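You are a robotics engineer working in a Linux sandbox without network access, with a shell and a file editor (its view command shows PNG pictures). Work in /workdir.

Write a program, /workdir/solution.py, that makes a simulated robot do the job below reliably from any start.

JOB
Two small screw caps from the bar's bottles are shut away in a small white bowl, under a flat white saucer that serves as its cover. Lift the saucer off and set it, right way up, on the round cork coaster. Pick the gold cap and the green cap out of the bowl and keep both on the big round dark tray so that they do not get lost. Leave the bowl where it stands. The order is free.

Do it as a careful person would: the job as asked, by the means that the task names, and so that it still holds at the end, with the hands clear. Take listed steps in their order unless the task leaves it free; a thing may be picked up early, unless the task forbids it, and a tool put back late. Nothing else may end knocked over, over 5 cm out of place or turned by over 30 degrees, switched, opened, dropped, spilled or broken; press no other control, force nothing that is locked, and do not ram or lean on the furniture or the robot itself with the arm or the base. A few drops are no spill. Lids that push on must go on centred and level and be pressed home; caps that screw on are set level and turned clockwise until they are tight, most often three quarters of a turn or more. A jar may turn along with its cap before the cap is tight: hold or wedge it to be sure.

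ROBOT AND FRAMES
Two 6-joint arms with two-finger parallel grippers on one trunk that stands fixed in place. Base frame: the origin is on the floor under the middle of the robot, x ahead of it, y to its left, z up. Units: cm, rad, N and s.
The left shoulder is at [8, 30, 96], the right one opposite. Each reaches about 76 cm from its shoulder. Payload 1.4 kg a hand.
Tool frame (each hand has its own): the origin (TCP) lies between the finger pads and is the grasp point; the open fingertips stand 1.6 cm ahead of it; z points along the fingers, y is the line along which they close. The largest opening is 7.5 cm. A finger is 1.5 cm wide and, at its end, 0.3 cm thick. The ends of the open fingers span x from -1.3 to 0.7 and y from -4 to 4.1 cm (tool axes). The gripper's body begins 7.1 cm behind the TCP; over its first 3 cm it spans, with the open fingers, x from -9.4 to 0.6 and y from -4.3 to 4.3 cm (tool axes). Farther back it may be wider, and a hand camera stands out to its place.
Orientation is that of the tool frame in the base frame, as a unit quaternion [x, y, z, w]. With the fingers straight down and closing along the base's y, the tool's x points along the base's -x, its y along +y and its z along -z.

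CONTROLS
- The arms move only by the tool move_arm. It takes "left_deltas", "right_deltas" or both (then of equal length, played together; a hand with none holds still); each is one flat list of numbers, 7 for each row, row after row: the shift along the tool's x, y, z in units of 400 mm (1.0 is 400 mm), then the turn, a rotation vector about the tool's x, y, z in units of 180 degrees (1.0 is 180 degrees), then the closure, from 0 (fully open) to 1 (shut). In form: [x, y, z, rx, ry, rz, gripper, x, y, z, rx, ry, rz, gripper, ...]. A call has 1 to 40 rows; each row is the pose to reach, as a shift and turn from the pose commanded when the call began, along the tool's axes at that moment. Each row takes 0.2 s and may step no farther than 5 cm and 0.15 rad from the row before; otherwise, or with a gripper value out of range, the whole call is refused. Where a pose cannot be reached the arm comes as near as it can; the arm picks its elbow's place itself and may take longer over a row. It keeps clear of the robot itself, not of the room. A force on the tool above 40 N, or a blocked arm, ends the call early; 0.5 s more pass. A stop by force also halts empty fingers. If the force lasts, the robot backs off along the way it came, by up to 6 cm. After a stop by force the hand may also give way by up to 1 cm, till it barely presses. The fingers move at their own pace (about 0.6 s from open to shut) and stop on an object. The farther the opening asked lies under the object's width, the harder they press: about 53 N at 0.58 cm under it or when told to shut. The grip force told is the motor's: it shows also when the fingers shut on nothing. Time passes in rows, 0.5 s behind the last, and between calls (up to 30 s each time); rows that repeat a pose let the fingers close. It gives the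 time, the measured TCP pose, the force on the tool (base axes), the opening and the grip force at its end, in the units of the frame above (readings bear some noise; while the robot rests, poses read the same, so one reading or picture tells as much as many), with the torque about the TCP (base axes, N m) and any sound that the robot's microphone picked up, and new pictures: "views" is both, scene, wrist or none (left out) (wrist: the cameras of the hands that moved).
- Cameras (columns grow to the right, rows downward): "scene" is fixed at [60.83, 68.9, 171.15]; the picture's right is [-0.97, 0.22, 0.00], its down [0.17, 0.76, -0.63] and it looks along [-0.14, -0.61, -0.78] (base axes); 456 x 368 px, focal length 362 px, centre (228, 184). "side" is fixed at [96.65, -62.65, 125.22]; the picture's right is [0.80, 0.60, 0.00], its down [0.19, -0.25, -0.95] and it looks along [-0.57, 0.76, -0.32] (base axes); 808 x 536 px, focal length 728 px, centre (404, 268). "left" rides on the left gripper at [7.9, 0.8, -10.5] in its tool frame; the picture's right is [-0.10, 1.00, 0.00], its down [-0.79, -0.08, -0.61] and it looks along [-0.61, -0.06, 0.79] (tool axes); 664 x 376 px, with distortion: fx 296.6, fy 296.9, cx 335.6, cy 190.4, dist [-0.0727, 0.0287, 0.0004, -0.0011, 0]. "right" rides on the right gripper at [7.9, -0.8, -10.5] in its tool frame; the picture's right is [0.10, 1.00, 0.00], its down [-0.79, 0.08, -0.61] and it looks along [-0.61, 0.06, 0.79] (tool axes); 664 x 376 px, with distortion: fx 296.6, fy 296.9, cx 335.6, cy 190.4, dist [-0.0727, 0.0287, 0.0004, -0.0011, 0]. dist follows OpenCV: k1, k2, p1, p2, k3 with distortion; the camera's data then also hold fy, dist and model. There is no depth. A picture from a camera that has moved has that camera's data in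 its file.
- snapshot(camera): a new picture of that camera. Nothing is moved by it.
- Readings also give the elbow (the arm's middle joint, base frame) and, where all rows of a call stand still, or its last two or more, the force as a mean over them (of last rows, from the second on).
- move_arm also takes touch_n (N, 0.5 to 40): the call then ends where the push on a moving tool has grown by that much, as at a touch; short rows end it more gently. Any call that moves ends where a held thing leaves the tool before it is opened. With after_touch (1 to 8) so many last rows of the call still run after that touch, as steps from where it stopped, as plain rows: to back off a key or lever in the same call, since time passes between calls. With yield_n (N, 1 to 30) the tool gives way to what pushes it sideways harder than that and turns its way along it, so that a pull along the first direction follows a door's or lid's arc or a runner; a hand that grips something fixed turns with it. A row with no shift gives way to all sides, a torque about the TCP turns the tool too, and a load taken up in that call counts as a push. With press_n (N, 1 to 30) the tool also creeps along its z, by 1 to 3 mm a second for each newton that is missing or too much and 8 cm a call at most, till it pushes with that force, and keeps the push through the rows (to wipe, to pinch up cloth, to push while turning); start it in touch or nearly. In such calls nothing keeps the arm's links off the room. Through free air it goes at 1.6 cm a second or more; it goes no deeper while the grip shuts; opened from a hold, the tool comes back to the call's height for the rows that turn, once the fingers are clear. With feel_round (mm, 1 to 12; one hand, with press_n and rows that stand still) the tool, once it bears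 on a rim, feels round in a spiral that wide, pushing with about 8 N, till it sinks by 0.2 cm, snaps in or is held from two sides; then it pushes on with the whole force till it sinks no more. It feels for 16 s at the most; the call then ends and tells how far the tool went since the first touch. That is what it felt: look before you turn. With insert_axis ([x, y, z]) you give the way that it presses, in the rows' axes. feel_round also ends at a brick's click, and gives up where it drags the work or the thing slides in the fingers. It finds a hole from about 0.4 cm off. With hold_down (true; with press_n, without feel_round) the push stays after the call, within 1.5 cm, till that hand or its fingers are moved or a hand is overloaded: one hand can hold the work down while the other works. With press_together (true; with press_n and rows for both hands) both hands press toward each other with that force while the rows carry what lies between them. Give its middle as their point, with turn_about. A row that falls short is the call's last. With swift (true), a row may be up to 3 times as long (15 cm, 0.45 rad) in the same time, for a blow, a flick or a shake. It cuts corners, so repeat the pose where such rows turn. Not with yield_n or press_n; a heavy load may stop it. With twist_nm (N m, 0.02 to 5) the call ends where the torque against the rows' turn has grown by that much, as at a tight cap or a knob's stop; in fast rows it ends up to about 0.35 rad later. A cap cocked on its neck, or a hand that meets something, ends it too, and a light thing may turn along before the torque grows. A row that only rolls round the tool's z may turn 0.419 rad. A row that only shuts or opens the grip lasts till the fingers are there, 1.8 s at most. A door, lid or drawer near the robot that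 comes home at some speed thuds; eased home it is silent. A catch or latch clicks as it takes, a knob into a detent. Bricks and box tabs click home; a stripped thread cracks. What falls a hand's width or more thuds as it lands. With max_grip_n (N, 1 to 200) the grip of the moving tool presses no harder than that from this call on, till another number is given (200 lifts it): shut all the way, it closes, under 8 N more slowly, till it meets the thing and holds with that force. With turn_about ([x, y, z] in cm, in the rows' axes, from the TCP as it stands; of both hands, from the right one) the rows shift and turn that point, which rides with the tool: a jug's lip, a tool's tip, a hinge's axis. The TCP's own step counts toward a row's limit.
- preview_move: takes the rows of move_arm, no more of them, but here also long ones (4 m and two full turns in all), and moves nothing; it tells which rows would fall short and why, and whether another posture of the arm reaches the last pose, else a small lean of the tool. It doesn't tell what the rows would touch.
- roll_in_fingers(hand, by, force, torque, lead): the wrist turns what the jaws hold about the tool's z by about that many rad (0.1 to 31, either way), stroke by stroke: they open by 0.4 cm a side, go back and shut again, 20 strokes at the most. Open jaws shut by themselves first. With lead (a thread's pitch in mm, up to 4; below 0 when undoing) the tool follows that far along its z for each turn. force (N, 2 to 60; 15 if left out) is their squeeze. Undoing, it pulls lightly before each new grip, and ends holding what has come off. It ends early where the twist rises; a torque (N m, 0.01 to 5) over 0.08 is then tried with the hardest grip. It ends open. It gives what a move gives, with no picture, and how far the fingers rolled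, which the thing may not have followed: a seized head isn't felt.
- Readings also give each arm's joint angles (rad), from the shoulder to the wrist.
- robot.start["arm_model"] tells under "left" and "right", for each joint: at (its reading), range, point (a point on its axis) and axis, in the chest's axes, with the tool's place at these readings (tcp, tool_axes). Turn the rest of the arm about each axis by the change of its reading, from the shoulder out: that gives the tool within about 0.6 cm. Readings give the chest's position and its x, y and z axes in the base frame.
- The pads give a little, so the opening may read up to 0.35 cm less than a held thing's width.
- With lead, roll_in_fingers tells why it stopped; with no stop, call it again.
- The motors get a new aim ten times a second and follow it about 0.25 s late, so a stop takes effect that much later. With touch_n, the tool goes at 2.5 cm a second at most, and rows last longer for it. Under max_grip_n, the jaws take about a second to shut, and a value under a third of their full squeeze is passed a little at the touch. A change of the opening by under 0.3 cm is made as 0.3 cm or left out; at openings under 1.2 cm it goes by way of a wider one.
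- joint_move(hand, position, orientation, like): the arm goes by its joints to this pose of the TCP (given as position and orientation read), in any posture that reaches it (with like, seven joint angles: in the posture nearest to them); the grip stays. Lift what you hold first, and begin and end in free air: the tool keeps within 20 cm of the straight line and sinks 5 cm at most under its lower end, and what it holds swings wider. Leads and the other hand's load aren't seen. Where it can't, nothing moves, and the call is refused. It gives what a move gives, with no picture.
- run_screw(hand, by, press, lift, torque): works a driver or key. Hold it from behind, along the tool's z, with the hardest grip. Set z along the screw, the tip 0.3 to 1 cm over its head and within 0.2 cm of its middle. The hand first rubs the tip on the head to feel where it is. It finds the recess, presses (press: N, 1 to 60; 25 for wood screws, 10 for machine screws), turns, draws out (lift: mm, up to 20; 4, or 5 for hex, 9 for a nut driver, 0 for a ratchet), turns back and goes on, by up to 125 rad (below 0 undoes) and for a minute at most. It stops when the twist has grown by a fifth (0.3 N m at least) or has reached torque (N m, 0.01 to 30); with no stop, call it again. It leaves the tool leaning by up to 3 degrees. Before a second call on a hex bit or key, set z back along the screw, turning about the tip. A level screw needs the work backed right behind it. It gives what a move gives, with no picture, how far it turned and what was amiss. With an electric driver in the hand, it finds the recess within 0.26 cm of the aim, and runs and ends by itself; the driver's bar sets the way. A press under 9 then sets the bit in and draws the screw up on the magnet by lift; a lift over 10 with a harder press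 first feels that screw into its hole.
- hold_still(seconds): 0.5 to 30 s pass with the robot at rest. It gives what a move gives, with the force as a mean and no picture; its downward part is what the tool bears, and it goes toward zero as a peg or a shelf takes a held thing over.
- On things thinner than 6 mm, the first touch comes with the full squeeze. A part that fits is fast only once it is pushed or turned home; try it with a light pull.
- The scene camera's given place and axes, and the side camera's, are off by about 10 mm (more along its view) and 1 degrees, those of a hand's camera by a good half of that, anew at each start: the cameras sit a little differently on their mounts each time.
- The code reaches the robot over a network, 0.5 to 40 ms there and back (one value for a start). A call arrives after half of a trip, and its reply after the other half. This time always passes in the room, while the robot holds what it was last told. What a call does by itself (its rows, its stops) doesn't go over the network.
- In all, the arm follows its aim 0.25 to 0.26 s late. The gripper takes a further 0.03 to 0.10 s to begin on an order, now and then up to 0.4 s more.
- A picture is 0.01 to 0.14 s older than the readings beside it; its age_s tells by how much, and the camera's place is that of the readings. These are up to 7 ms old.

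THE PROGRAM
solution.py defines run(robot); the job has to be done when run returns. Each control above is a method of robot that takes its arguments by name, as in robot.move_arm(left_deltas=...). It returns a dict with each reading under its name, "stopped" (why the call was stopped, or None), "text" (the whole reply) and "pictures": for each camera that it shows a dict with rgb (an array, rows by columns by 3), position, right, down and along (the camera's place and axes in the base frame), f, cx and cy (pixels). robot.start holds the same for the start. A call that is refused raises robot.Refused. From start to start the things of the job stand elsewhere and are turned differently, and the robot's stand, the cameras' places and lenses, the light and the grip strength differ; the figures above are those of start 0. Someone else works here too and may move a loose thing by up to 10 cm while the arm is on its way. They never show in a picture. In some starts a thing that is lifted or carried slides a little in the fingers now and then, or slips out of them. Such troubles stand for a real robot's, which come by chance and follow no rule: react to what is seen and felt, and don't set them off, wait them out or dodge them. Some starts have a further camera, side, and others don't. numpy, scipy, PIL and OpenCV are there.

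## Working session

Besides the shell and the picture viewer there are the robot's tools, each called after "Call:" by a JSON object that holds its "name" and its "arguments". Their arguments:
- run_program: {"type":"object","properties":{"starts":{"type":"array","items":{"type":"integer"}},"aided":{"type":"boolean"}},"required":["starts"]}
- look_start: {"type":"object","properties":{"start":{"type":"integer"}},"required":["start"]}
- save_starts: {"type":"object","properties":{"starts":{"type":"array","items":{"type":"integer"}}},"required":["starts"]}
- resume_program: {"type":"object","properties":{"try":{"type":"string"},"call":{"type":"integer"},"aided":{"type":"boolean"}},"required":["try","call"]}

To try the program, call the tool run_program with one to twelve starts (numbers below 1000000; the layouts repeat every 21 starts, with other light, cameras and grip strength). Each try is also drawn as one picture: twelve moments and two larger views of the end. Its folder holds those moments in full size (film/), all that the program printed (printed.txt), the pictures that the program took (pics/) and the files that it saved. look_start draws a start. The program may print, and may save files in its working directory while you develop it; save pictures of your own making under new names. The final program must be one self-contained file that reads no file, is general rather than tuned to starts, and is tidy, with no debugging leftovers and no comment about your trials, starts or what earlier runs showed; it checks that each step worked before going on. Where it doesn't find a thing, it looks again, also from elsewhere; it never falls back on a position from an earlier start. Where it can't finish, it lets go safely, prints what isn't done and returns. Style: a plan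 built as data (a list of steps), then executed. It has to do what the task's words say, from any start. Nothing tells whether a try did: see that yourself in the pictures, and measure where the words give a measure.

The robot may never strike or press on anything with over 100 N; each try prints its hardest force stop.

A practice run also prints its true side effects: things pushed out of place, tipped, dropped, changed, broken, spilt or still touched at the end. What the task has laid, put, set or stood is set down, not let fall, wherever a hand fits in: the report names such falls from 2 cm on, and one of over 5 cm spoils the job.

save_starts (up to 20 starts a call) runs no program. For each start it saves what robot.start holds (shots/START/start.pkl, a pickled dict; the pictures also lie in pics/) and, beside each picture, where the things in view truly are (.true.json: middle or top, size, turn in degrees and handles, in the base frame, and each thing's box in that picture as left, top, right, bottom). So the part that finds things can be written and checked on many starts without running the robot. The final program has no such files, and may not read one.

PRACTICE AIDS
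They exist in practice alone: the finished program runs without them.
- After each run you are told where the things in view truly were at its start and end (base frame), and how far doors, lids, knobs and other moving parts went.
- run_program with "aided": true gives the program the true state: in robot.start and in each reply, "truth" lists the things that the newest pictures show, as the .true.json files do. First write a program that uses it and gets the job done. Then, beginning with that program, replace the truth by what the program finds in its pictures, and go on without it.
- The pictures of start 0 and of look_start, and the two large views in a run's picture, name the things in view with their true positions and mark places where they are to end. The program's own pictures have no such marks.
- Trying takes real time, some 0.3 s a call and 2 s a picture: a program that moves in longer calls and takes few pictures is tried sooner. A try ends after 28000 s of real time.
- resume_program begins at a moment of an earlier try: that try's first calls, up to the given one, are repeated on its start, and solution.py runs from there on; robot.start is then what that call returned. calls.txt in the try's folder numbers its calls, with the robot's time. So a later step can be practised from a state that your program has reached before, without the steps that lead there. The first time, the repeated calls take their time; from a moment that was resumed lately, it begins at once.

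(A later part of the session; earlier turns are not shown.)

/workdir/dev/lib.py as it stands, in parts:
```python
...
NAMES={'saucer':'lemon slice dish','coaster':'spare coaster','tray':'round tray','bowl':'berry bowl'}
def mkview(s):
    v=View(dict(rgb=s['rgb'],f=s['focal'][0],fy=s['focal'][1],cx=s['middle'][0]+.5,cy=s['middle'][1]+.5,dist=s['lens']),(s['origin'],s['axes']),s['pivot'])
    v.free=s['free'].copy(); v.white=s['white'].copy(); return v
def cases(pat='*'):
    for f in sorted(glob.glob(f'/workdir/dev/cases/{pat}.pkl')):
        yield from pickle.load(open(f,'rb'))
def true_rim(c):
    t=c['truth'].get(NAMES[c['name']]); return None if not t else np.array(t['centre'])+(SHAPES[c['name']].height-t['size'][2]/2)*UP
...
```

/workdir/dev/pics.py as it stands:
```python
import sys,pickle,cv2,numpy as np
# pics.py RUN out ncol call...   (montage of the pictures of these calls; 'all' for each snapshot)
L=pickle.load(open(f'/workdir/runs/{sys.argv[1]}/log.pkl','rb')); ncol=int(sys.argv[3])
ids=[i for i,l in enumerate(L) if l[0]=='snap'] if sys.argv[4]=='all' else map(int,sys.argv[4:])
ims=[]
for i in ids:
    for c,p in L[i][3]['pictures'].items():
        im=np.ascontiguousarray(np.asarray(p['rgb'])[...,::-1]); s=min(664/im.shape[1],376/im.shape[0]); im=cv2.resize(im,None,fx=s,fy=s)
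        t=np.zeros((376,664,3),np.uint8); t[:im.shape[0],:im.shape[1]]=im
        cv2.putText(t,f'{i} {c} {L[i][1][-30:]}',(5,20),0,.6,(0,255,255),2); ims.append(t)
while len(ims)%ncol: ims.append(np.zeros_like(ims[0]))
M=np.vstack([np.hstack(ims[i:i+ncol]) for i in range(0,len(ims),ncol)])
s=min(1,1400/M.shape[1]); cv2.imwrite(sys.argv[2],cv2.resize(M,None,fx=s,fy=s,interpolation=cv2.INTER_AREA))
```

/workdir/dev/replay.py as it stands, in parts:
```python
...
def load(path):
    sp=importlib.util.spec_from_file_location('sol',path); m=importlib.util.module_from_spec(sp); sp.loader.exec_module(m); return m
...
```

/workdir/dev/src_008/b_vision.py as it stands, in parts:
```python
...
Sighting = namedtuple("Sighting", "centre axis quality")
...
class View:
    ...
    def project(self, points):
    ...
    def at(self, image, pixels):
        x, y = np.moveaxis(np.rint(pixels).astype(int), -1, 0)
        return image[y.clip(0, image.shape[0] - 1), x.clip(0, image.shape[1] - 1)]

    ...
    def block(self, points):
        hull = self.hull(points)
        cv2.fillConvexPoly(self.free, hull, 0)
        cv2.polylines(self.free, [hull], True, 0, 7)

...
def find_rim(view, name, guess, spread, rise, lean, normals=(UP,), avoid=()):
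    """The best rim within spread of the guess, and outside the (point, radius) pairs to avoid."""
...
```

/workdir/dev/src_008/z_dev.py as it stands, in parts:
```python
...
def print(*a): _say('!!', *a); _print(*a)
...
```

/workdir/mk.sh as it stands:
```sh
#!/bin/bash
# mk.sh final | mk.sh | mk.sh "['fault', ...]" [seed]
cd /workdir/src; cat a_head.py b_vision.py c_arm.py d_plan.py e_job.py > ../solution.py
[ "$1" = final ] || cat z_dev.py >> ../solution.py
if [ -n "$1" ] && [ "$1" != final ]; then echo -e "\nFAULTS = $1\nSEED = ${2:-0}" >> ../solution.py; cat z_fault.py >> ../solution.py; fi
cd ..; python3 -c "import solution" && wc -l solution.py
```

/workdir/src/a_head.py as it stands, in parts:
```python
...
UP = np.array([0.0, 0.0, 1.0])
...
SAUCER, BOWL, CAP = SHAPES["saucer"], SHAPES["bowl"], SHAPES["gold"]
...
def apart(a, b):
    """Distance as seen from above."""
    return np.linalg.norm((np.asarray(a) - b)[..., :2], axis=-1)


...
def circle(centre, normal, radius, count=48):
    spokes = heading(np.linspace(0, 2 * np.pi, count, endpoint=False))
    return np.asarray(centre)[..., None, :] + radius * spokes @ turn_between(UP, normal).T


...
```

```bash
cd /workdir; python3 - <<'E'
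import pickle
for s in (30,31):
    L=pickle.load(open(f'runs/010_start{s}/log.pkl','rb'))
    print(s,[(i,l[1][-28:],list(l[3]['pictures'])) for i,l in enumerate(L) if l[0]=='snap' and i<40])
E
sed -n 17,46p runs/010_start30/trace.txt | cut -c1-200
```

```text
30 [(5, 'fixed_view', ['scene']), (6, 'fixed_view', ['side']), (8, 'inspect', ['right']), (9, 'mark_coaster/fixed_view', ['scene']), (10, 'mark_coaster/fixed_view', ['side']), (13, 'inspect', ['right']), (15, 'inch_saucer/look_again/sight', ['right']), (17, 'inch_saucer/look_again/sight', ['right']), (19, 'inch_saucer/look_again/sight', ['right']), (22, 'lift_saucer/watch_saucer', ['right']), (24, 'er/hover_saucer/watch_saucer', ['right']), (26, 'er/hover_saucer/watch_saucer', ['right']), (28, 'er/hover_saucer/watch_saucer', ['right']), (33, 'check_saucer/inspect', ['right']), (34, 'cer/moved_coaster/fixed_view', ['scene']), (35, 'cer/moved_coaster/fixed_view', ['side']), (37, 'seek_caps/inspect', ['right']), (39, 'pick_cap/follow_cap', ['right'])]
31 [(4, 'fixed_view', ['scene']), (6, 'inspect', ['right']), (7, 'mark_coaster/fixed_view', ['scene']), (9, 'inspect', ['right']), (11, 'inch_saucer/look_again/sight', ['right']), (13, 'inch_saucer/look_again/sight', ['right']), (15, 'inch_saucer/look_again/sight', ['right']), (18, 'lift_saucer/watch_saucer', ['right']), (20, 'er/hover_saucer/watch_saucer', ['right']), (22, 'er/hover_saucer/watch_saucer', ['right']), (24, 'er/hover_saucer/watch_saucer', ['right']), (25, 'cer/moved_coaster/fixed_view', ['scene']), (30, 'check_saucer/inspect', ['right']), (31, 'cer/moved_coaster/fixed_view', ['scene']), (33, 'check_saucer/sight', ['right']), (35, 'seek_caps/inspect', ['right']), (38, 'inspect', ['left'])]
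#11 t30 inspect/travel/cross r to [ 40.6 -30.7 100.2] tilt 30 m 5.9 err [-0.07  0.03  0.21] 0.5 sag [-2. -0.  0.] open 7.51 F 2
#12 t34 inspect/travel/cross r to [ 49.  -10.9 104.5] tilt 34 m 5.5 err [-0.   -0.01 -0.04] 0.2 sag [-3.  1. -1.] open 7.51 F 8
     sight saucer ±4.5 q 0.77 d [-1.7  -3.11  0.5 ] lean [-0.6  0.1] true-err [-0.23  0.82  0.5 ] tilt 0
       cal [ 52.68 -10.16] rise -1.53 lean [2.9 4.7 0. ]
#14 t36 pinch_saucer/travel/cross r to [ 43.4 -14.1  99.8] tilt 34 m 5.9 err [-0.16 -0.08  0.01] 0.4 sag [-0. -2. -1.] open 2.35 F 6
     sight saucer ±2.5 q 0.73 d [-0.01 -0.14 -0.03] lean [ 0.  -0.2] true-err [-0.33  0.7  -0.03] tilt 0
       cal [ 52.68 -10.32] rise -1.49 lean [ 2.7  4.8 -0. ]
#16 t38 pinch_saucer r to [ 45.3 -13.4  96.8] tilt 34 m 5.8 err [ 0.01 -0.13 -0.27] 0.5 sag [-1. -3.  1.] open 2.35 F 3
     sight saucer ±2.5 q 0.68 d [ 0.1  -0.08 -0.13] lean [ 0.2 -0. ] true-err [-0.23  0.6  -0.13] tilt 0
       cal [ 52.78 -10.4 ] rise -1.39 lean [ 2.5  4.6 -0. ]
#18 t40 pinch_saucer r to [ 46.6 -13.   94.9] tilt 34 m 5.7 err [ 0.1  -0.05  0.04] 0.3 sag [-1. -3.  1.] open 2.35 F 3
     sight saucer ±2.5 q 0.69 d [ 0.03  0.09 -0.04] lean [-0.1 -0.2] true-err [-0.19  0.69 -0.04] tilt 0
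       cal [ 52.81 -10.31] rise -1.32 lean [ 2.4  4.8 -0. ]
#21 t44 lift_saucer r to [ 46.7 -13.   97.4] tilt 34 m 5.7 err [-0.53 -0.34 -0.94] 2.3 sag [ -7.  -9. -19.] open 0.27 F 4
     watch_saucer saucer ±1.5 q 0.67 d [ 0.01 -0.1   0.02] lean [1.  0.1] true-err [-0.06  0.69  0.12] tilt 1
#23 t45 lift_saucer/hover_saucer r to [ 46.6 -12.8  96.4] tilt 32 m 5.8 err [-0.17  0.02 -0.21] 0.7 sag [ -8.  -9. -25.] open 0.27 F 4
     watch_saucer saucer ±1.5 q 0.72 d [-0.1  -0.04  0.03] lean [0.5 0.2] true-err [-0.27  0.88  0.08] tilt 1
#25 t49 carry_saucer/hover_saucer r to [ 42.8 -23.7  96.4] tilt 32 m 6.5 err [-0.23  0.13 -0.21] 0.5 sag [ -8. -10. -27.] open 0.24 F 4
     watch_saucer saucer ±1.5 q 0.69 d [ 0.04  0.   -0.01] lean [ 0.6 -0. ] true-err [-0.09  0.32  0.07] tilt 1
#27 t52 carry_saucer/hover_saucer r to [ 39.6 -34.4  94.1] tilt 32 m 6.3 err [ 0.03 -0.02  0.13] 0.4 sag [ -5. -11. -25.] open 0.24 F 4
     watch_saucer saucer ±1.5 q 0.61 d [-0.02  0.03  0.02] lean [ 0.1 -0.4] true-err [-0.18 -0.03  0.35] tilt 1
  !!MOVED spare coaster [46.4, -32.1, 90.3] [47.0, -32.3, 90.3] t 55.0
#29 t55 carry_saucer r to [ 39.6 -34.4  92.4] tilt 33 m 6.3 err [0.32 0.05 0.36] 0.7 sag [-1. -3.  1.] open 0.27 F 3
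#31 t59 carry_saucer/release r to [ 37.8 -34.   95.9] tilt 33 m 6.5 err [ 0.11 -0.07  0.29] 0.4 sag [-1. -3.  1.] open 2.35 F 4
#32 t61 check_saucer/inspect/travel/cross r to [ 38.6 -36.1 103.7] tilt 34 m 5.7 err [ 0.07 -0.04 -0.15] 0.4 sag [-3. -3.  1.] open 7.45 F 5
     sight saucer ±4.5 q 0.69 d [ 0.02 -0.53  0.4 ] lean [-0.1  0.3] true-err [-0.25 -0.32  0.4 ] tilt 0
     sight coaster ±13 q 0.19 d [11.93 -6.64  0.49] lean [-0.9  0.3] true-err [11.04 -9.68  0.49] tilt 0
     glance coaster ±12 q 0.00 d [2.46 5.39 0.  ] lean [ 0. -0.] true-err [1.58 2.35 0.  ] tilt 0
     glance coaster ±12 q 0.14 d [11.38  2.44 -2.01] lean [ 0.7 -1.6] true-err [10.49 -0.6  -2.01] tilt 0
#36 t66 seek_caps/inspect/travel/cross r to [ 50.4 -11.3 100.6] tilt 22 m 2.5 err [-0.09 -0.01  0.27] 0.3 sag [-1. -3.  1.] open 7.45 F 2
```

```bash
cd /workdir; python3 dev/pics.py 010_start30 pics/m30.png 2 26 28 33 34 35; python3 dev/pics.py 010_start31 pics/m31.png 2 24 25 30 31 33 35
```

```text
(no output)
```

View /workdir/pics/m30.png

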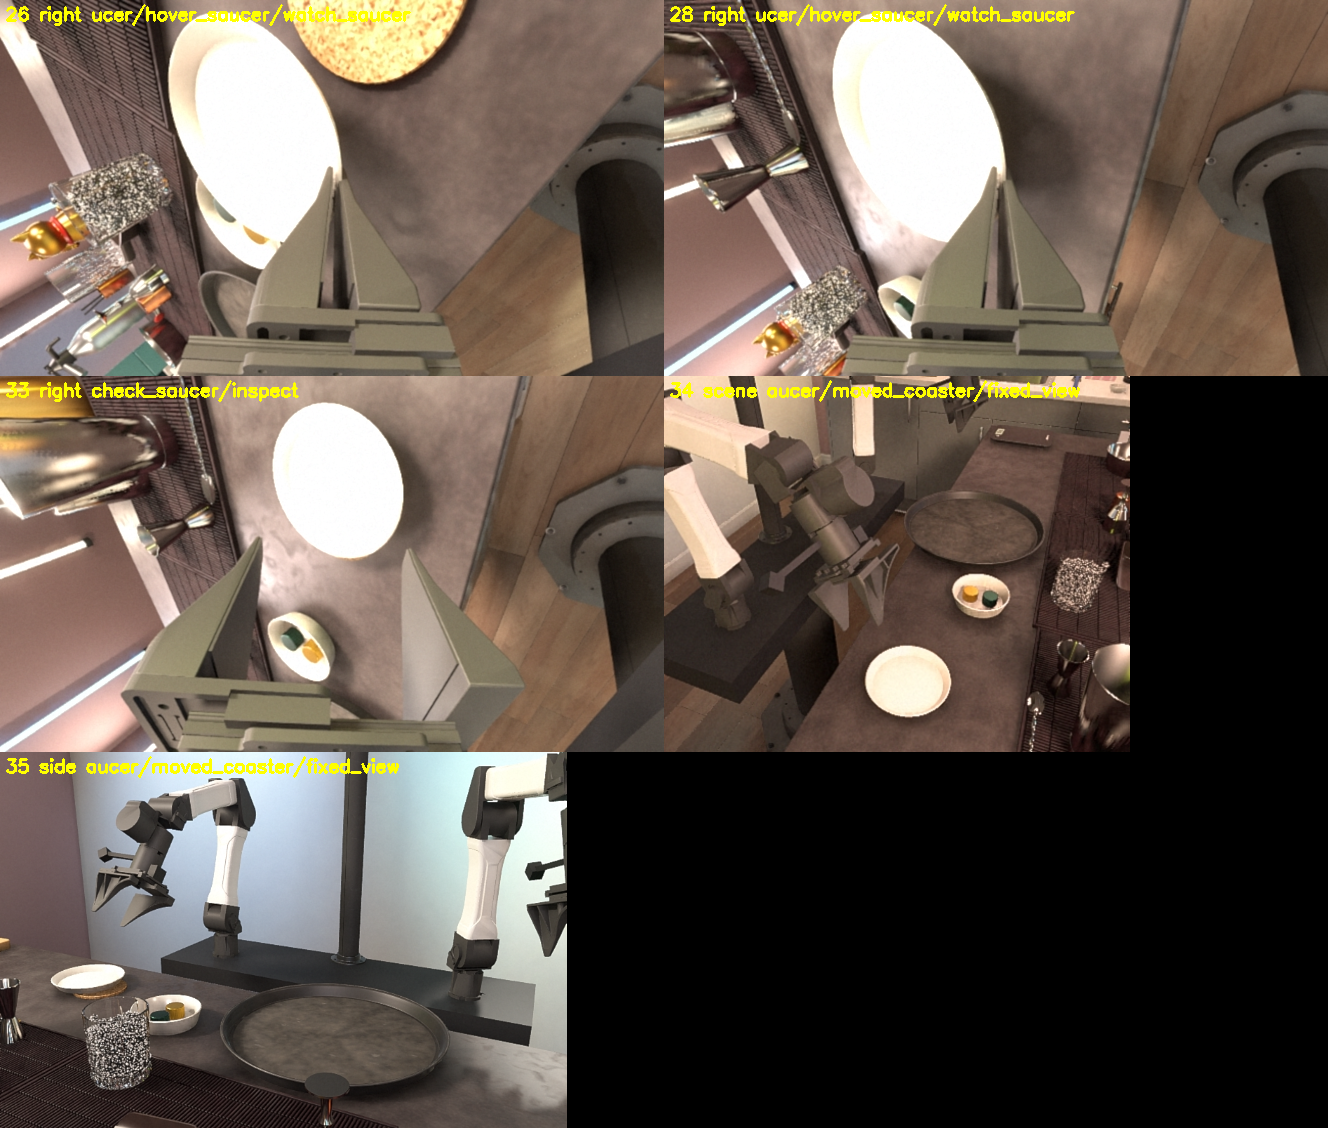

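View /workdir/pics/m31.png

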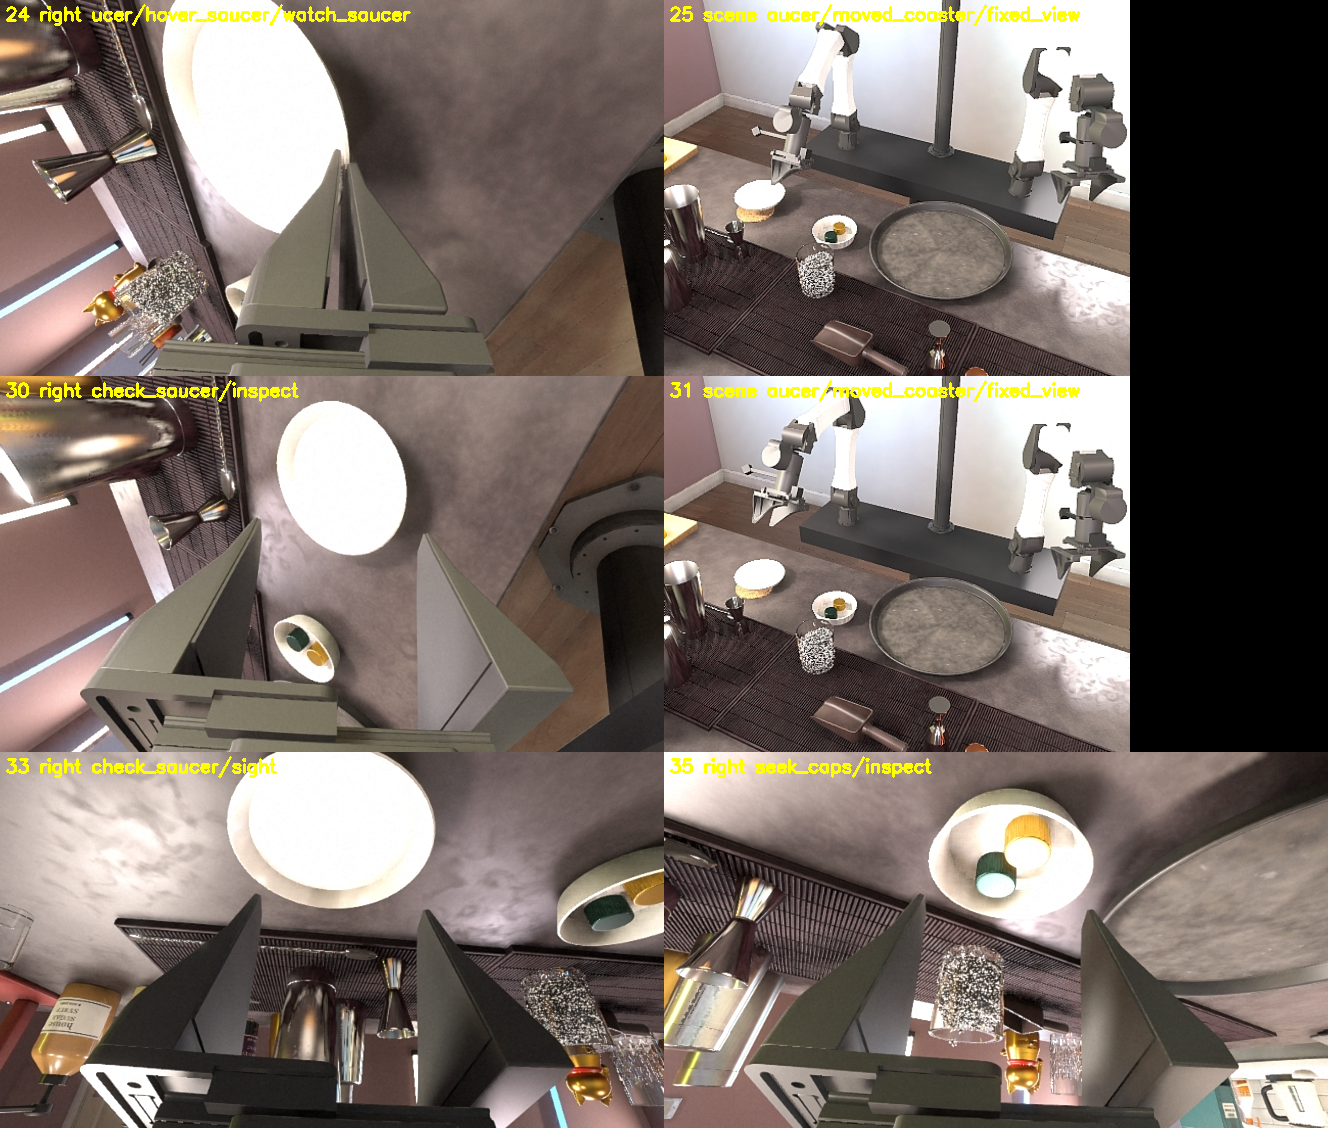

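```bash
cd /workdir; for r in runs/009_* runs/010_*; do echo -n "$r: "; grep -E "coaster ±1[23]|#.*carry_saucer/hover|carry_saucer r |carry_saucer l " $r/trace.txt | sed -E 's/.*(sight|glance) coaster ±1[23] q ([0-9.]+) d \[ *([-0-9.]+) +([-0-9.]+).*/\1:\2(\3,\4)/; s/^#.*hover.*/|H|/; s/^#.*/|LOWER|/; s/glance://' | tr '\n' ' '; echo; done; cat dev/lib.py; cat dev/replay.py
```

```text
runs/009_start15: 0.46(0.04,-0.83) 0.65(0.06,0.47) |H| 0.60(-0.05,-0.02) 0.67(0.06,0.47) |H| 0.07(-3.51,-6.34) 0.04(0.14,9.45) |LOWER| sight:0.18(9.4,-6.45) 0.09(9.95,2.94) 0.06(10.05,5.48) 
runs/009_start16: 0.73(0.18,-0.25) 0.48(0.36,0.09) |H| 0.73(0.18,-0.26) 0.47(-0.01,-0.05) |H| 0.06(3.48,-1.46) 0.00(0.,0.) |LOWER| sight:0.15(6.87,1.65) 0.10(3.45,-1.73) 0.00(0.,0.) 
runs/009_start17: 0.61(-0.12,1.92) 0.63(0.76,0.88) |H| 0.15(7.52,3.18) 0.56(0.73,0.81) |H| 0.14(-12.22,1.08) 0.08(2.85,-10.18) |LOWER| sight:0.19(7.31,3.73) 0.11(7.93,1.29) 0.11(5.24,-1.24) 
runs/009_start18: 0.69(-0.47,-0.8) 0.33(0.07,-0.38) |H| 0.16(-11.91,4.03) 0.39(0.59,-0.64) |H| 0.06(-10.44,3.24) 0.29(-3.56,9.45) |LOWER| sight:0.08(2.56,4.66) 0.09(-11.64,1.66) 0.28(-4.21,9.82) 
runs/009_start19: 0.68(-1.71,-0.5) 0.62(0.86,-0.34) |H| 0.68(-1.7,-0.5) 0.63(0.88,-0.35) |H| 0.41(-0.16,-0.17) 0.54(1.94,-0.76) |H| 0.06(5.3,-1.86) 0.11(-2.36,2.3) |LOWER| sight:0.19(4.63,3.95) 0.21(5.15,-0.77) 0.40(2.34,-0.85) 
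runs/009_start20: 0.73(0.09,0.07) 0.64(1.07,0.5) |H| 0.74(0.1,0.07) 0.66(1.54,0.68) |H| 0.08(-5.03,-4.65) 0.07(-2.52,0.3) |LOWER| sight:0.04(-10.03,-8.07) 0.09(-5.08,-5.04) 0.29(3.84,1.1) 
runs/009_start21: 0.19(-0.18,0.6) 0.69(-1.95,-3.23) |H| 0.12(8.47,2.04) 0.36(-3.51,-6.13) |H| 0.04(12.54,0.59) 0.05(3.61,-7.59) |H| 0.06(1.11,-11.97) 0.04(-6.61,6.26) |LOWER| sight:0.10(-4.44,-9.56) 0.07(-5.27,-6.22) 0.05(3.9,-7.04) 
runs/009_start27: 0.59(0.79,1.22) 0.66(-0.36,0.43) |H| 0.51(0.74,1.19) 0.65(-0.34,0.38) |H| 0.10(4.94,-9.55) 0.05(1.04,5.) |LOWER| sight:0.11(1.36,7.83) 0.10(4.71,-10.46) 0.01(-0.04,4.32) 
runs/009_start29: 0.52(0.72,0.07) |H| 0.43(0.67,0.02) |H| 0.20(-6.32,0.95) |LOWER| sight:0.07(0.46,5.13) 0.13(-3.15,2.25) 
runs/009_start7: 0.71(1.39,0.48) 0.67(-0.25,-0.26) |H| sight:0.67(-0.39,-0.28) 0.71(1.14,0.43) 0.68(0.92,1.13) |H| 0.06(-0.72,6.93) 0.31(-0.14,-0.35) |H| 0.07(-1.16,-12.27) 0.05(3.93,-11.07) |LOWER| sight:0.12(-0.69,-6.78) 0.09(-4.89,0.25) 0.09(4.17,-9.2) 
runs/010_start21: |H| |H| |LOWER| sight:0.65(-3.41,-6.) |H| |LOWER| sight:0.15(-4.96,-10.71) 
runs/010_start22: 0.68(-0.58,-0.27) 0.70(0.22,1.) |H| 0.68(-0.08,0.01) 0.30(-0.44,-0.73) |H| 0.04(-4.26,-11.6) 0.12(3.09,5.79) |LOWER| sight:0.02(1.75,6.21) 0.04(9.17,-7.51) 0.12(-8.06,-0.46) 
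runs/010_start23: |H| |H| |LOWER| sight:0.66(-2.78,-5.55) 0.15(-10.51,-0.07) |H| 0.11(-11.26,-2.71) |LOWER| sight:0.00(0.,0.) 0.11(6.42,7.27) 
runs/010_start25: |H| |H| |LOWER| sight:0.50(-1.07,4.3) |H| |LOWER| sight:0.16(5.12,0.39) 
runs/010_start28: 0.69(-4.23,-3.12) |H| 0.69(0.19,0.35) |H| 0.04(3.69,-1.37) |LOWER| sight:0.04(2.01,4.03) 0.05(-0.6,1.8) 
runs/010_start29: |H| |H| |LOWER| sight:0.67(-3.97,-2.68) |H| |LOWER| sight:0.02(3.03,3.92) 
runs/010_start30: |H| |H| |LOWER| sight:0.19(11.93,-6.64) 0.00(2.46,5.39) 0.14(11.38,2.44) 
runs/010_start31: |H| |H| 0.37(4.83,2.) |LOWER| sight:0.10(8.4,-4.92) 0.47(4.46,1.13) 
runs/010_start32: |H| |H| |LOWER| sight:0.52(-2.48,-9.07) 0.70(0.17,0.1) 0.47(0.7,-0.37) |H| 0.10(-7.1,-10.44) 0.09(1.65,4.55) |LOWER| sight:0.13(11.63,5.84) 0.11(-5.14,-10.78) 0.11(8.9,5.11) 
runs/010_start33: 0.59(0.03,-0.94) 0.57(-0.68,-0.06) |H| 0.17(4.45,-0.33) 0.46(-0.32,-0.) |H| 0.18(4.52,-0.7) 0.00(0.,0.) |LOWER| sight:0.14(4.23,4.27) 0.20(4.37,-0.97) 0.02(-3.95,2.89) 
runs/010_start34: 0.61(-0.52,0.85) |H| |H| sight:0.01(-12.37,-0.83) 0.61(-0.29,0.48) 0.60(-0.2,0.34) |H| 0.10(-1.16,2.82) |H| 0.07(-2.99,8.33) |LOWER| sight:0.13(3.23,5.56) 0.06(-3.14,6.38) 
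runs/010_start6: 0.65(1.83,2.61) |H| 0.63(1.68,2.4) |H| 0.07(6.41,-10.1) |LOWER| sight:0.09(5.49,0.81) 0.06(2.99,-10.14) 
import sys,pickle,glob,numpy as np,cv2
exec(open('/workdir/src/a_head.py').read()+open('/workdir/src/b_vision.py').read())
np.set_printoptions(precision=2,suppress=True,linewidth=200)
NAMES={'saucer':'lemon slice dish','coaster':'spare coaster','tray':'round tray','bowl':'berry bowl'}
def mkview(s):
    v=View(dict(rgb=s['rgb'],f=s['focal'][0],fy=s['focal'][1],cx=s['middle'][0]+.5,cy=s['middle'][1]+.5,dist=s['lens']),(s['origin'],s['axes']),s['pivot'])
    v.free=s['free'].copy(); v.white=s['white'].copy(); return v
def cases(pat='*'):
    for f in sorted(glob.glob(f'/workdir/dev/cases/{pat}.pkl')):
        yield from pickle.load(open(f,'rb'))
def true_rim(c):
    t=c['truth'].get(NAMES[c['name']]); return None if not t else np.array(t['centre'])+(SHAPES[c['name']].height-t['size'][2]/2)*UP
def montage(ims,ncol,out,W=1400):
    ims=list(ims)
    while len(ims)%ncol: ims.append(np.zeros_like(ims[0]))
    M=np.vstack([np.hstack(ims[i:i+ncol]) for i in range(0,len(ims),ncol)]); s=min(1,W/M.shape[1]); cv2.imwrite(out,cv2.resize(M,None,fx=s,fy=s,interpolation=cv2.INTER_AREA))
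def dots(im,v,pts,col):
    for p in v.project(pts):
        if np.all(np.abs(p)<3000): cv2.circle(im,tuple(int(round(x)) for x in p),1,col,-1)
# replay.py SOLFILE RUN... : runs the solution against the logged replies, saves each vision call as a test case
import sys,pickle,importlib.util,os,numpy as np,copy,time
def load(path):
    sp=importlib.util.spec_from_file_location('sol',path); m=importlib.util.module_from_spec(sp); sp.loader.exec_module(m); return m
for run in sys.argv[2:]:
    S=load(sys.argv[1]); L=pickle.load(open(f'/workdir/runs/{run}/log.pkl','rb')); cases=[]
    class R:
        class Refused(Exception): pass
        start=L[0][3]; i=0
        def nxt(s,what):
            s.i+=1; assert L[s.i][0]==what,(s.i,what); return L[s.i][3]
        def move_arm(s,**k): return s.nxt('move')
        def snapshot(s,**k): return s.nxt('snap')
    r=R(); fr,fc=S._find_rim,S._find_cap
    def state(v): return dict(rgb=v.rgb.astype(np.uint8),origin=v.origin.copy(),axes=v.axes.copy(),pivot=v.pivot.copy(),focal=v.focal,middle=v.middle,lens=v.lens,free=v.free.copy(),white=v.white.copy())
    def a(v,name,*x,**k):
        st=state(v); o=fr(v,name,*x,**k); cases.append(dict(kind='rim',run=run,call=r.i,where=S._where(),view=st,name=name,args=x,kw=k,out=tuple(o),truth=copy.deepcopy(S._T))); return o
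    def b(v,name,g,sp,level,sl):
        st=state(v); o=fc(v,name,g,sp,level,sl); cases.append(dict(kind='cap',run=run,call=r.i,where=S._where(),view=st,name=name,args=(g,sp,sl),things={k:tuple(t) for k,t in level.__self__.things.items()},out=tuple(o),truth=copy.deepcopy(S._T))); return o
    S._find_rim,S._find_cap=a,b
    os.chdir('/tmp'); t=time.time(); S.run(S._Robot(r).r if 0 else r); os.chdir('/workdir')
    os.makedirs('/workdir/dev/cases',exist_ok=True); pickle.dump(cases,open(f'/workdir/dev/cases/{run}.pkl','wb')); print(run,len(cases),round(time.time()-t))
```

```bash
cd /workdir; ls dev/cases; cat > dev/t4.py <<'E'
exec(open('/workdir/dev/lib.py').read())
from multiprocessing import Pool
C=[c for c in cases() if c['kind']=='rim' and c['where'].endswith('watch_saucer') and 'hover' in c['where']]
def f(c):
    v=mkview(c['view']); s=Sighting(*c['out'])
    t=c['truth'][NAMES['coaster']]; g=np.r_[t['centre'][:2],90.6]
    v.block(np.vstack([circle(s.centre,s.axis,SAUCER.radius+.2),circle(s.centre-SAUCER.height*s.axis,s.axis,SAUCER.bed)]))
    b=c['truth'][NAMES['bowl']]['centre']
    px=v.project(circle(g,UP,5.)); vis=(v.at(v.free,px)>0).mean()
    r=find_rim(v,'coaster',g,12,.6,.04,avoid=[(np.array(b),7.)])
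    return f"{c['run']} #{c['call']} dist {apart(s.centre,g):.1f} vis {vis:.2f} q {r.quality:.2f} err {r.centre-g} saucer-err {s.centre-true_rim(c)}"
with Pool(4) as p:
    for l in p.map(f,C): print(l)
E
OMP_NUM_THREADS=1 python3 dev/t4.py | sort -k4 -n
```

```text
007_start2.pkl
008_start0.pkl
008_start1.pkl
008_start10.pkl
008_start11.pkl
008_start12.pkl
008_start13.pkl
008_start14.pkl
008_start4.pkl
008_start6.pkl
008_start7.pkl
008_start8.pkl
008_start9.pkl
007_start2 #24 dist 0.2 vis 0.25 q 0.05 err [ 5.65 10.47  0.09] saucer-err [ 0.24 -0.05  0.22]
008_start13 #29 dist 0.2 vis 0.00 q 0.19 err [-0.13 -0.47 -0.03] saucer-err [-0.03 -0.49  0.18]
008_start14 #25 dist 0.2 vis 0.15 q 0.16 err [ 0.01 -0.17  0.05] saucer-err [ 0.15 -0.06  0.23]
008_start6 #27 dist 0.2 vis 0.15 q 0.04 err [ 6.59  7.53 -0.11] saucer-err [-0.09 -0.37  0.29]
008_start10 #24 dist 0.3 vis 0.00 q 0.01 err [ 7.36  8.77 -0.71] saucer-err [ 0.13 -0.42  0.2 ]
008_start12 #25 dist 0.3 vis 0.00 q 0.14 err [ 5.34  9.93 -0.52] saucer-err [-0.27 -0.39  0.17]
008_start4 #26 dist 0.3 vis 0.15 q 0.20 err [ 4.68  9.49 -0.23] saucer-err [-0.04 -0.02  0.29]
008_start11 #29 dist 0.4 vis 0.12 q 0.21 err [ 0.18 -0.31 -0.03] saucer-err [ 0.19 -0.37  0.3 ]
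008_start0 #25 dist 0.5 vis 0.17 q 0.22 err [ 0.12 -0.11 -0.05] saucer-err [ 0.12 -0.1   0.27]
008_start7 #29 dist 0.5 vis 0.19 q 0.31 err [-0.01 -0.49 -0.07] saucer-err [-0.06 -0.56  0.22]
008_start9 #28 dist 0.5 vis 0.21 q 0.03 err [10.78  4.28  0.36] saucer-err [-0.1   0.44  0.37]
008_start8 #28 dist 0.6 vis 0.23 q 0.27 err [ 0.36  0.11 -0.03] saucer-err [0.3  0.03 0.33]
008_start1 #23 dist 0.7 vis 0.25 q 0.18 err [9.88 5.89 0.06] saucer-err [0.29 0.27 0.21]
008_start9 #26 dist 0.7 vis 0.27 q 0.28 err [-0.02  0.31 -0.07] saucer-err [-0.13  0.17  0.32]
008_start13 #21 dist 15.3 vis 0.00 q 0.06 err [0.96 5.94 0.02] saucer-err [ 0.02 -0.22  0.07]
008_start13 #25 dist 15.3 vis 0.00 q 0.04 err [0.92 5.77 0.02] saucer-err [-0.06 -0.36  0.11]
008_start13 #23 dist 15.5 vis 0.00 q 0.10 err [-1.3   6.21 -0.01] saucer-err [-0.13 -0.32  0.26]
008_start12 #21 dist 18.1 vis 0.00 q 0.01 err [-10.79   2.65  -0.  ] saucer-err [-0.34 -0.15  0.07]
008_start4 #22 dist 18.3 vis 0.00 q 0.01 err [-4.05  4.95 -0.  ] saucer-err [-0.14  0.29  0.13]
008_start8 #24 dist 20.1 vis 0.00 q 0.02 err [8.97 8.1  0.25] saucer-err [ 0.34 -0.05  0.14]
008_start1 #19 dist 21.2 vis 0.00 q 0.02 err [ 6.55 10.68  0.19] saucer-err [ 0.17 -0.01  0.19]
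007_start2 #20 dist 22.2 vis 0.00 q 0.01 err [-0.9  9.   0. ] saucer-err [ 0.35 -0.08  0.15]
008_start9 #22 dist 22.8 vis 0.00 q 0.02 err [-0.66  7.17  0.  ] saucer-err [-0.41  0.81  0.13]
008_start11 #25 dist 22.9 vis 0.00 q 0.03 err [0.08 6.9  0.  ] saucer-err [ 0.34 -0.47  0.15]
008_start11 #21 dist 23.1 vis 0.00 q 0.01 err [ 1.04  6.98 -0.  ] saucer-err [ 0.19 -0.21  0.2 ]
008_start11 #23 dist 23.2 vis 0.00 q 0.02 err [ 2.31  8.1  -0.  ] saucer-err [ 0.25 -0.23  0.21]
008_start10 #20 dist 24.1 vis 0.00 q 0.02 err [-1.42 11.38  0.  ] saucer-err [ 0.45 -0.94  0.04]
008_start14 #21 dist 24.2 vis 0.00 q 0.00 err [0. 0. 0.] saucer-err [ 0.06 -0.23  0.18]
008_start6 #23 dist 25.2 vis 0.00 q 0.00 err [0. 0. 0.] saucer-err [-0.16  0.11  0.09]
008_start7 #23 dist 25.8 vis 0.00 q 0.02 err [ 7.58  7.66 -0.  ] saucer-err [ 0.31 -0.75  0.15]
008_start7 #25 dist 26.4 vis 0.00 q 0.00 err [ 6.32  7.16 -0.  ] saucer-err [ 0.18 -0.79  0.24]
008_start0 #21 dist 29.3 vis 0.00 q 0.00 err [0. 0. 0.] saucer-err [ 0.19 -0.44  0.15]
```

```bash
cd /workdir; ./mk.sh; cp solution.py dev/sol009.py; nproc; ls runs | grep 009_ | OMP_NUM_THREADS=1 xargs -P4 -n1 python3 dev/replay.py dev/sol009.py 2>&1 | grep -v "^t " | tail -20; sed -i "s/in cases() if/in cases('009*') if/" dev/t4.py; OMP_NUM_THREADS=1 python3 dev/t4.py | sort -k4 -n
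```

```text
1376 solution.py
2
009_start15 47 40
009_start16 47 43
009_start18 47 43
009_start17 47 44
009_start21 52 46
009_start19 52 50
009_start27 50 47
009_start20 49 50
009_start29 43 22
While trying to set the saucer on the coaster: the right hand was stopped: stopped in row 12 (right hand): the held thing left the tool; the commanded pose is now the measured one
009_start7 63 28
009_start19 #38 dist 0.1 vis 0.10 q 0.08 err [ 9.83  0.78 -0.17] saucer-err [ 0.02 -0.26  0.2 ]
009_start27 #34 dist 0.2 vis 0.10 q 0.02 err [6.98 7.19 0.02] saucer-err [-0.13 -0.1   0.24]
009_start17 #31 dist 0.3 vis 0.17 q 0.26 err [-0.17 -0.45 -0.05] saucer-err [-0.15 -0.51  0.27]
009_start21 #37 dist 0.3 vis 0.21 q 0.19 err [ 0.17 -0.26  0.05] saucer-err [ 0.21 -0.23  0.18]
009_start18 #29 dist 0.4 vis 0.21 q 0.09 err [10.31  6.33  0.29] saucer-err [0.1  0.2  0.18]
009_start16 #30 dist 0.5 vis 0.21 q 0.03 err [7.68 7.22 0.  ] saucer-err [ 0.11 -0.12  0.24]
009_start29 #29 dist 0.5 vis 0.27 q 0.34 err [ 0.18  0.14 -0.09] saucer-err [0.25 0.17 0.25]
009_start15 #31 dist 0.6 vis 0.21 q 0.22 err [10.65 -0.49  0.06] saucer-err [0.36 0.03 0.33]
009_start7 #56 dist 0.7 vis 0.17 q 0.31 err [-0.01 -0.46 -0.11] saucer-err [-0.08 -0.53  0.19]
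009_start20 #34 dist 0.9 vis 0.27 q 0.18 err [ 0.52  0.31 -0.03] saucer-err [0.49 0.26 0.29]
009_start21 #33 dist 3.6 vis 0.27 q 0.37 err [ 0.33 -0.25  0.02] saucer-err [ 0.3  -0.25 -0.04]
009_start19 #34 dist 3.7 vis 0.12 q 0.07 err [ 5.55 11.01  0.06] saucer-err [-0.02 -0.32 -0.21]
009_start7 #52 dist 4.6 vis 0.35 q 0.43 err [ 0.05 -0.36 -0.03] saucer-err [-0.35 -0.6   0.39]
009_start18 #25 dist 7.0 vis 0.38 q 0.64 err [ 0.29  0.3  -0.15] saucer-err [0.06 0.27 0.03]
009_start29 #26 dist 7.3 vis 0.35 q 0.48 err [0.52 0.08 0.04] saucer-err [ 0.37  0.19 -0.03]
009_start17 #27 dist 8.7 vis 0.31 q 0.57 err [-0.19 -0.31 -0.09] saucer-err [-0.22 -0.53  0.11]
009_start16 #26 dist 10.2 vis 0.12 q 0.19 err [ 0.36  0.02 -0.04] saucer-err [0.1  0.05 0.06]
009_start15 #27 dist 11.4 vis 0.12 q 0.01 err [ 3.79 10.62 -0.01] saucer-err [ 0.41 -0.12 -0.03]
009_start27 #30 dist 12.3 vis 0.00 q 0.01 err [ 1.4  10.89  0.02] saucer-err [-0.06 -0.02 -0.02]
009_start20 #30 dist 14.6 vis 0.00 q 0.06 err [-3.81  7.54  0.6 ] saucer-err [0.53 0.05 0.09]
009_start21 #29 dist 16.5 vis 0.02 q 0.02 err [4.21 9.1  0.31] saucer-err [ 0.28 -0.41  0.12]
009_start19 #30 dist 16.6 vis 0.00 q 0.01 err [-1.54  6.44  0.01] saucer-err [ 0.08 -0.11 -0.05]
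009_start7 #48 dist 17.3 vis 0.00 q 0.01 err [ 8.19  4.22 -0.  ] saucer-err [-0.52 -0.58  0.93]
009_start18 #21 dist 20.0 vis 0.00 q 0.00 err [0. 0. 0.] saucer-err [0.01 0.26 0.1 ]
009_start29 #23 dist 20.3 vis 0.00 q 0.00 err [1.66 3.75 0.  ] saucer-err [0.25 0.14 0.12]
009_start17 #23 dist 21.7 vis 0.00 q 0.03 err [ 3.72 11.56 -0.28] saucer-err [-0.27 -0.42  0.16]
009_start16 #22 dist 23.5 vis 0.00 q 0.01 err [-8.04  9.44 -0.04] saucer-err [0.09 0.2  0.11]
009_start15 #23 dist 24.6 vis 0.00 q 0.02 err [-1.32  9.58  0.06] saucer-err [ 0.48 -0.16  0.1 ]
009_start27 #26 dist 25.4 vis 0.00 q 0.01 err [-5.85 11.25  0.  ] saucer-err [-0.11  0.13  0.08]
009_start7 #23 dist 26.1 vis 0.00 q 0.02 err [6.14 7.92 0.  ] saucer-err [ 0.09 -0.51  0.24]
009_start20 #24 dist 27.4 vis 0.00 q 0.01 err [ 3.86 10.87 -0.  ] saucer-err [ 0.57 -0.09  0.08]
009_start20 #26 dist 27.6 vis 0.00 q 0.01 err [ 3.3  10.83  0.  ] saucer-err [ 0.65 -0.14  0.14]
009_start21 #23 dist 29.3 vis 0.00 q 0.00 err [0. 0. 0.] saucer-err [ 0.4  -0.62  0.24]
009_start21 #25 dist 29.4 vis 0.00 q 0.00 err [ 3.46 11.58  0.01] saucer-err [ 0.33 -0.62  0.17]
009_start19 #26 dist 29.7 vis 0.00 q 0.00 err [0. 0. 0.] saucer-err [ 0.04  0.   -0.02]
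```

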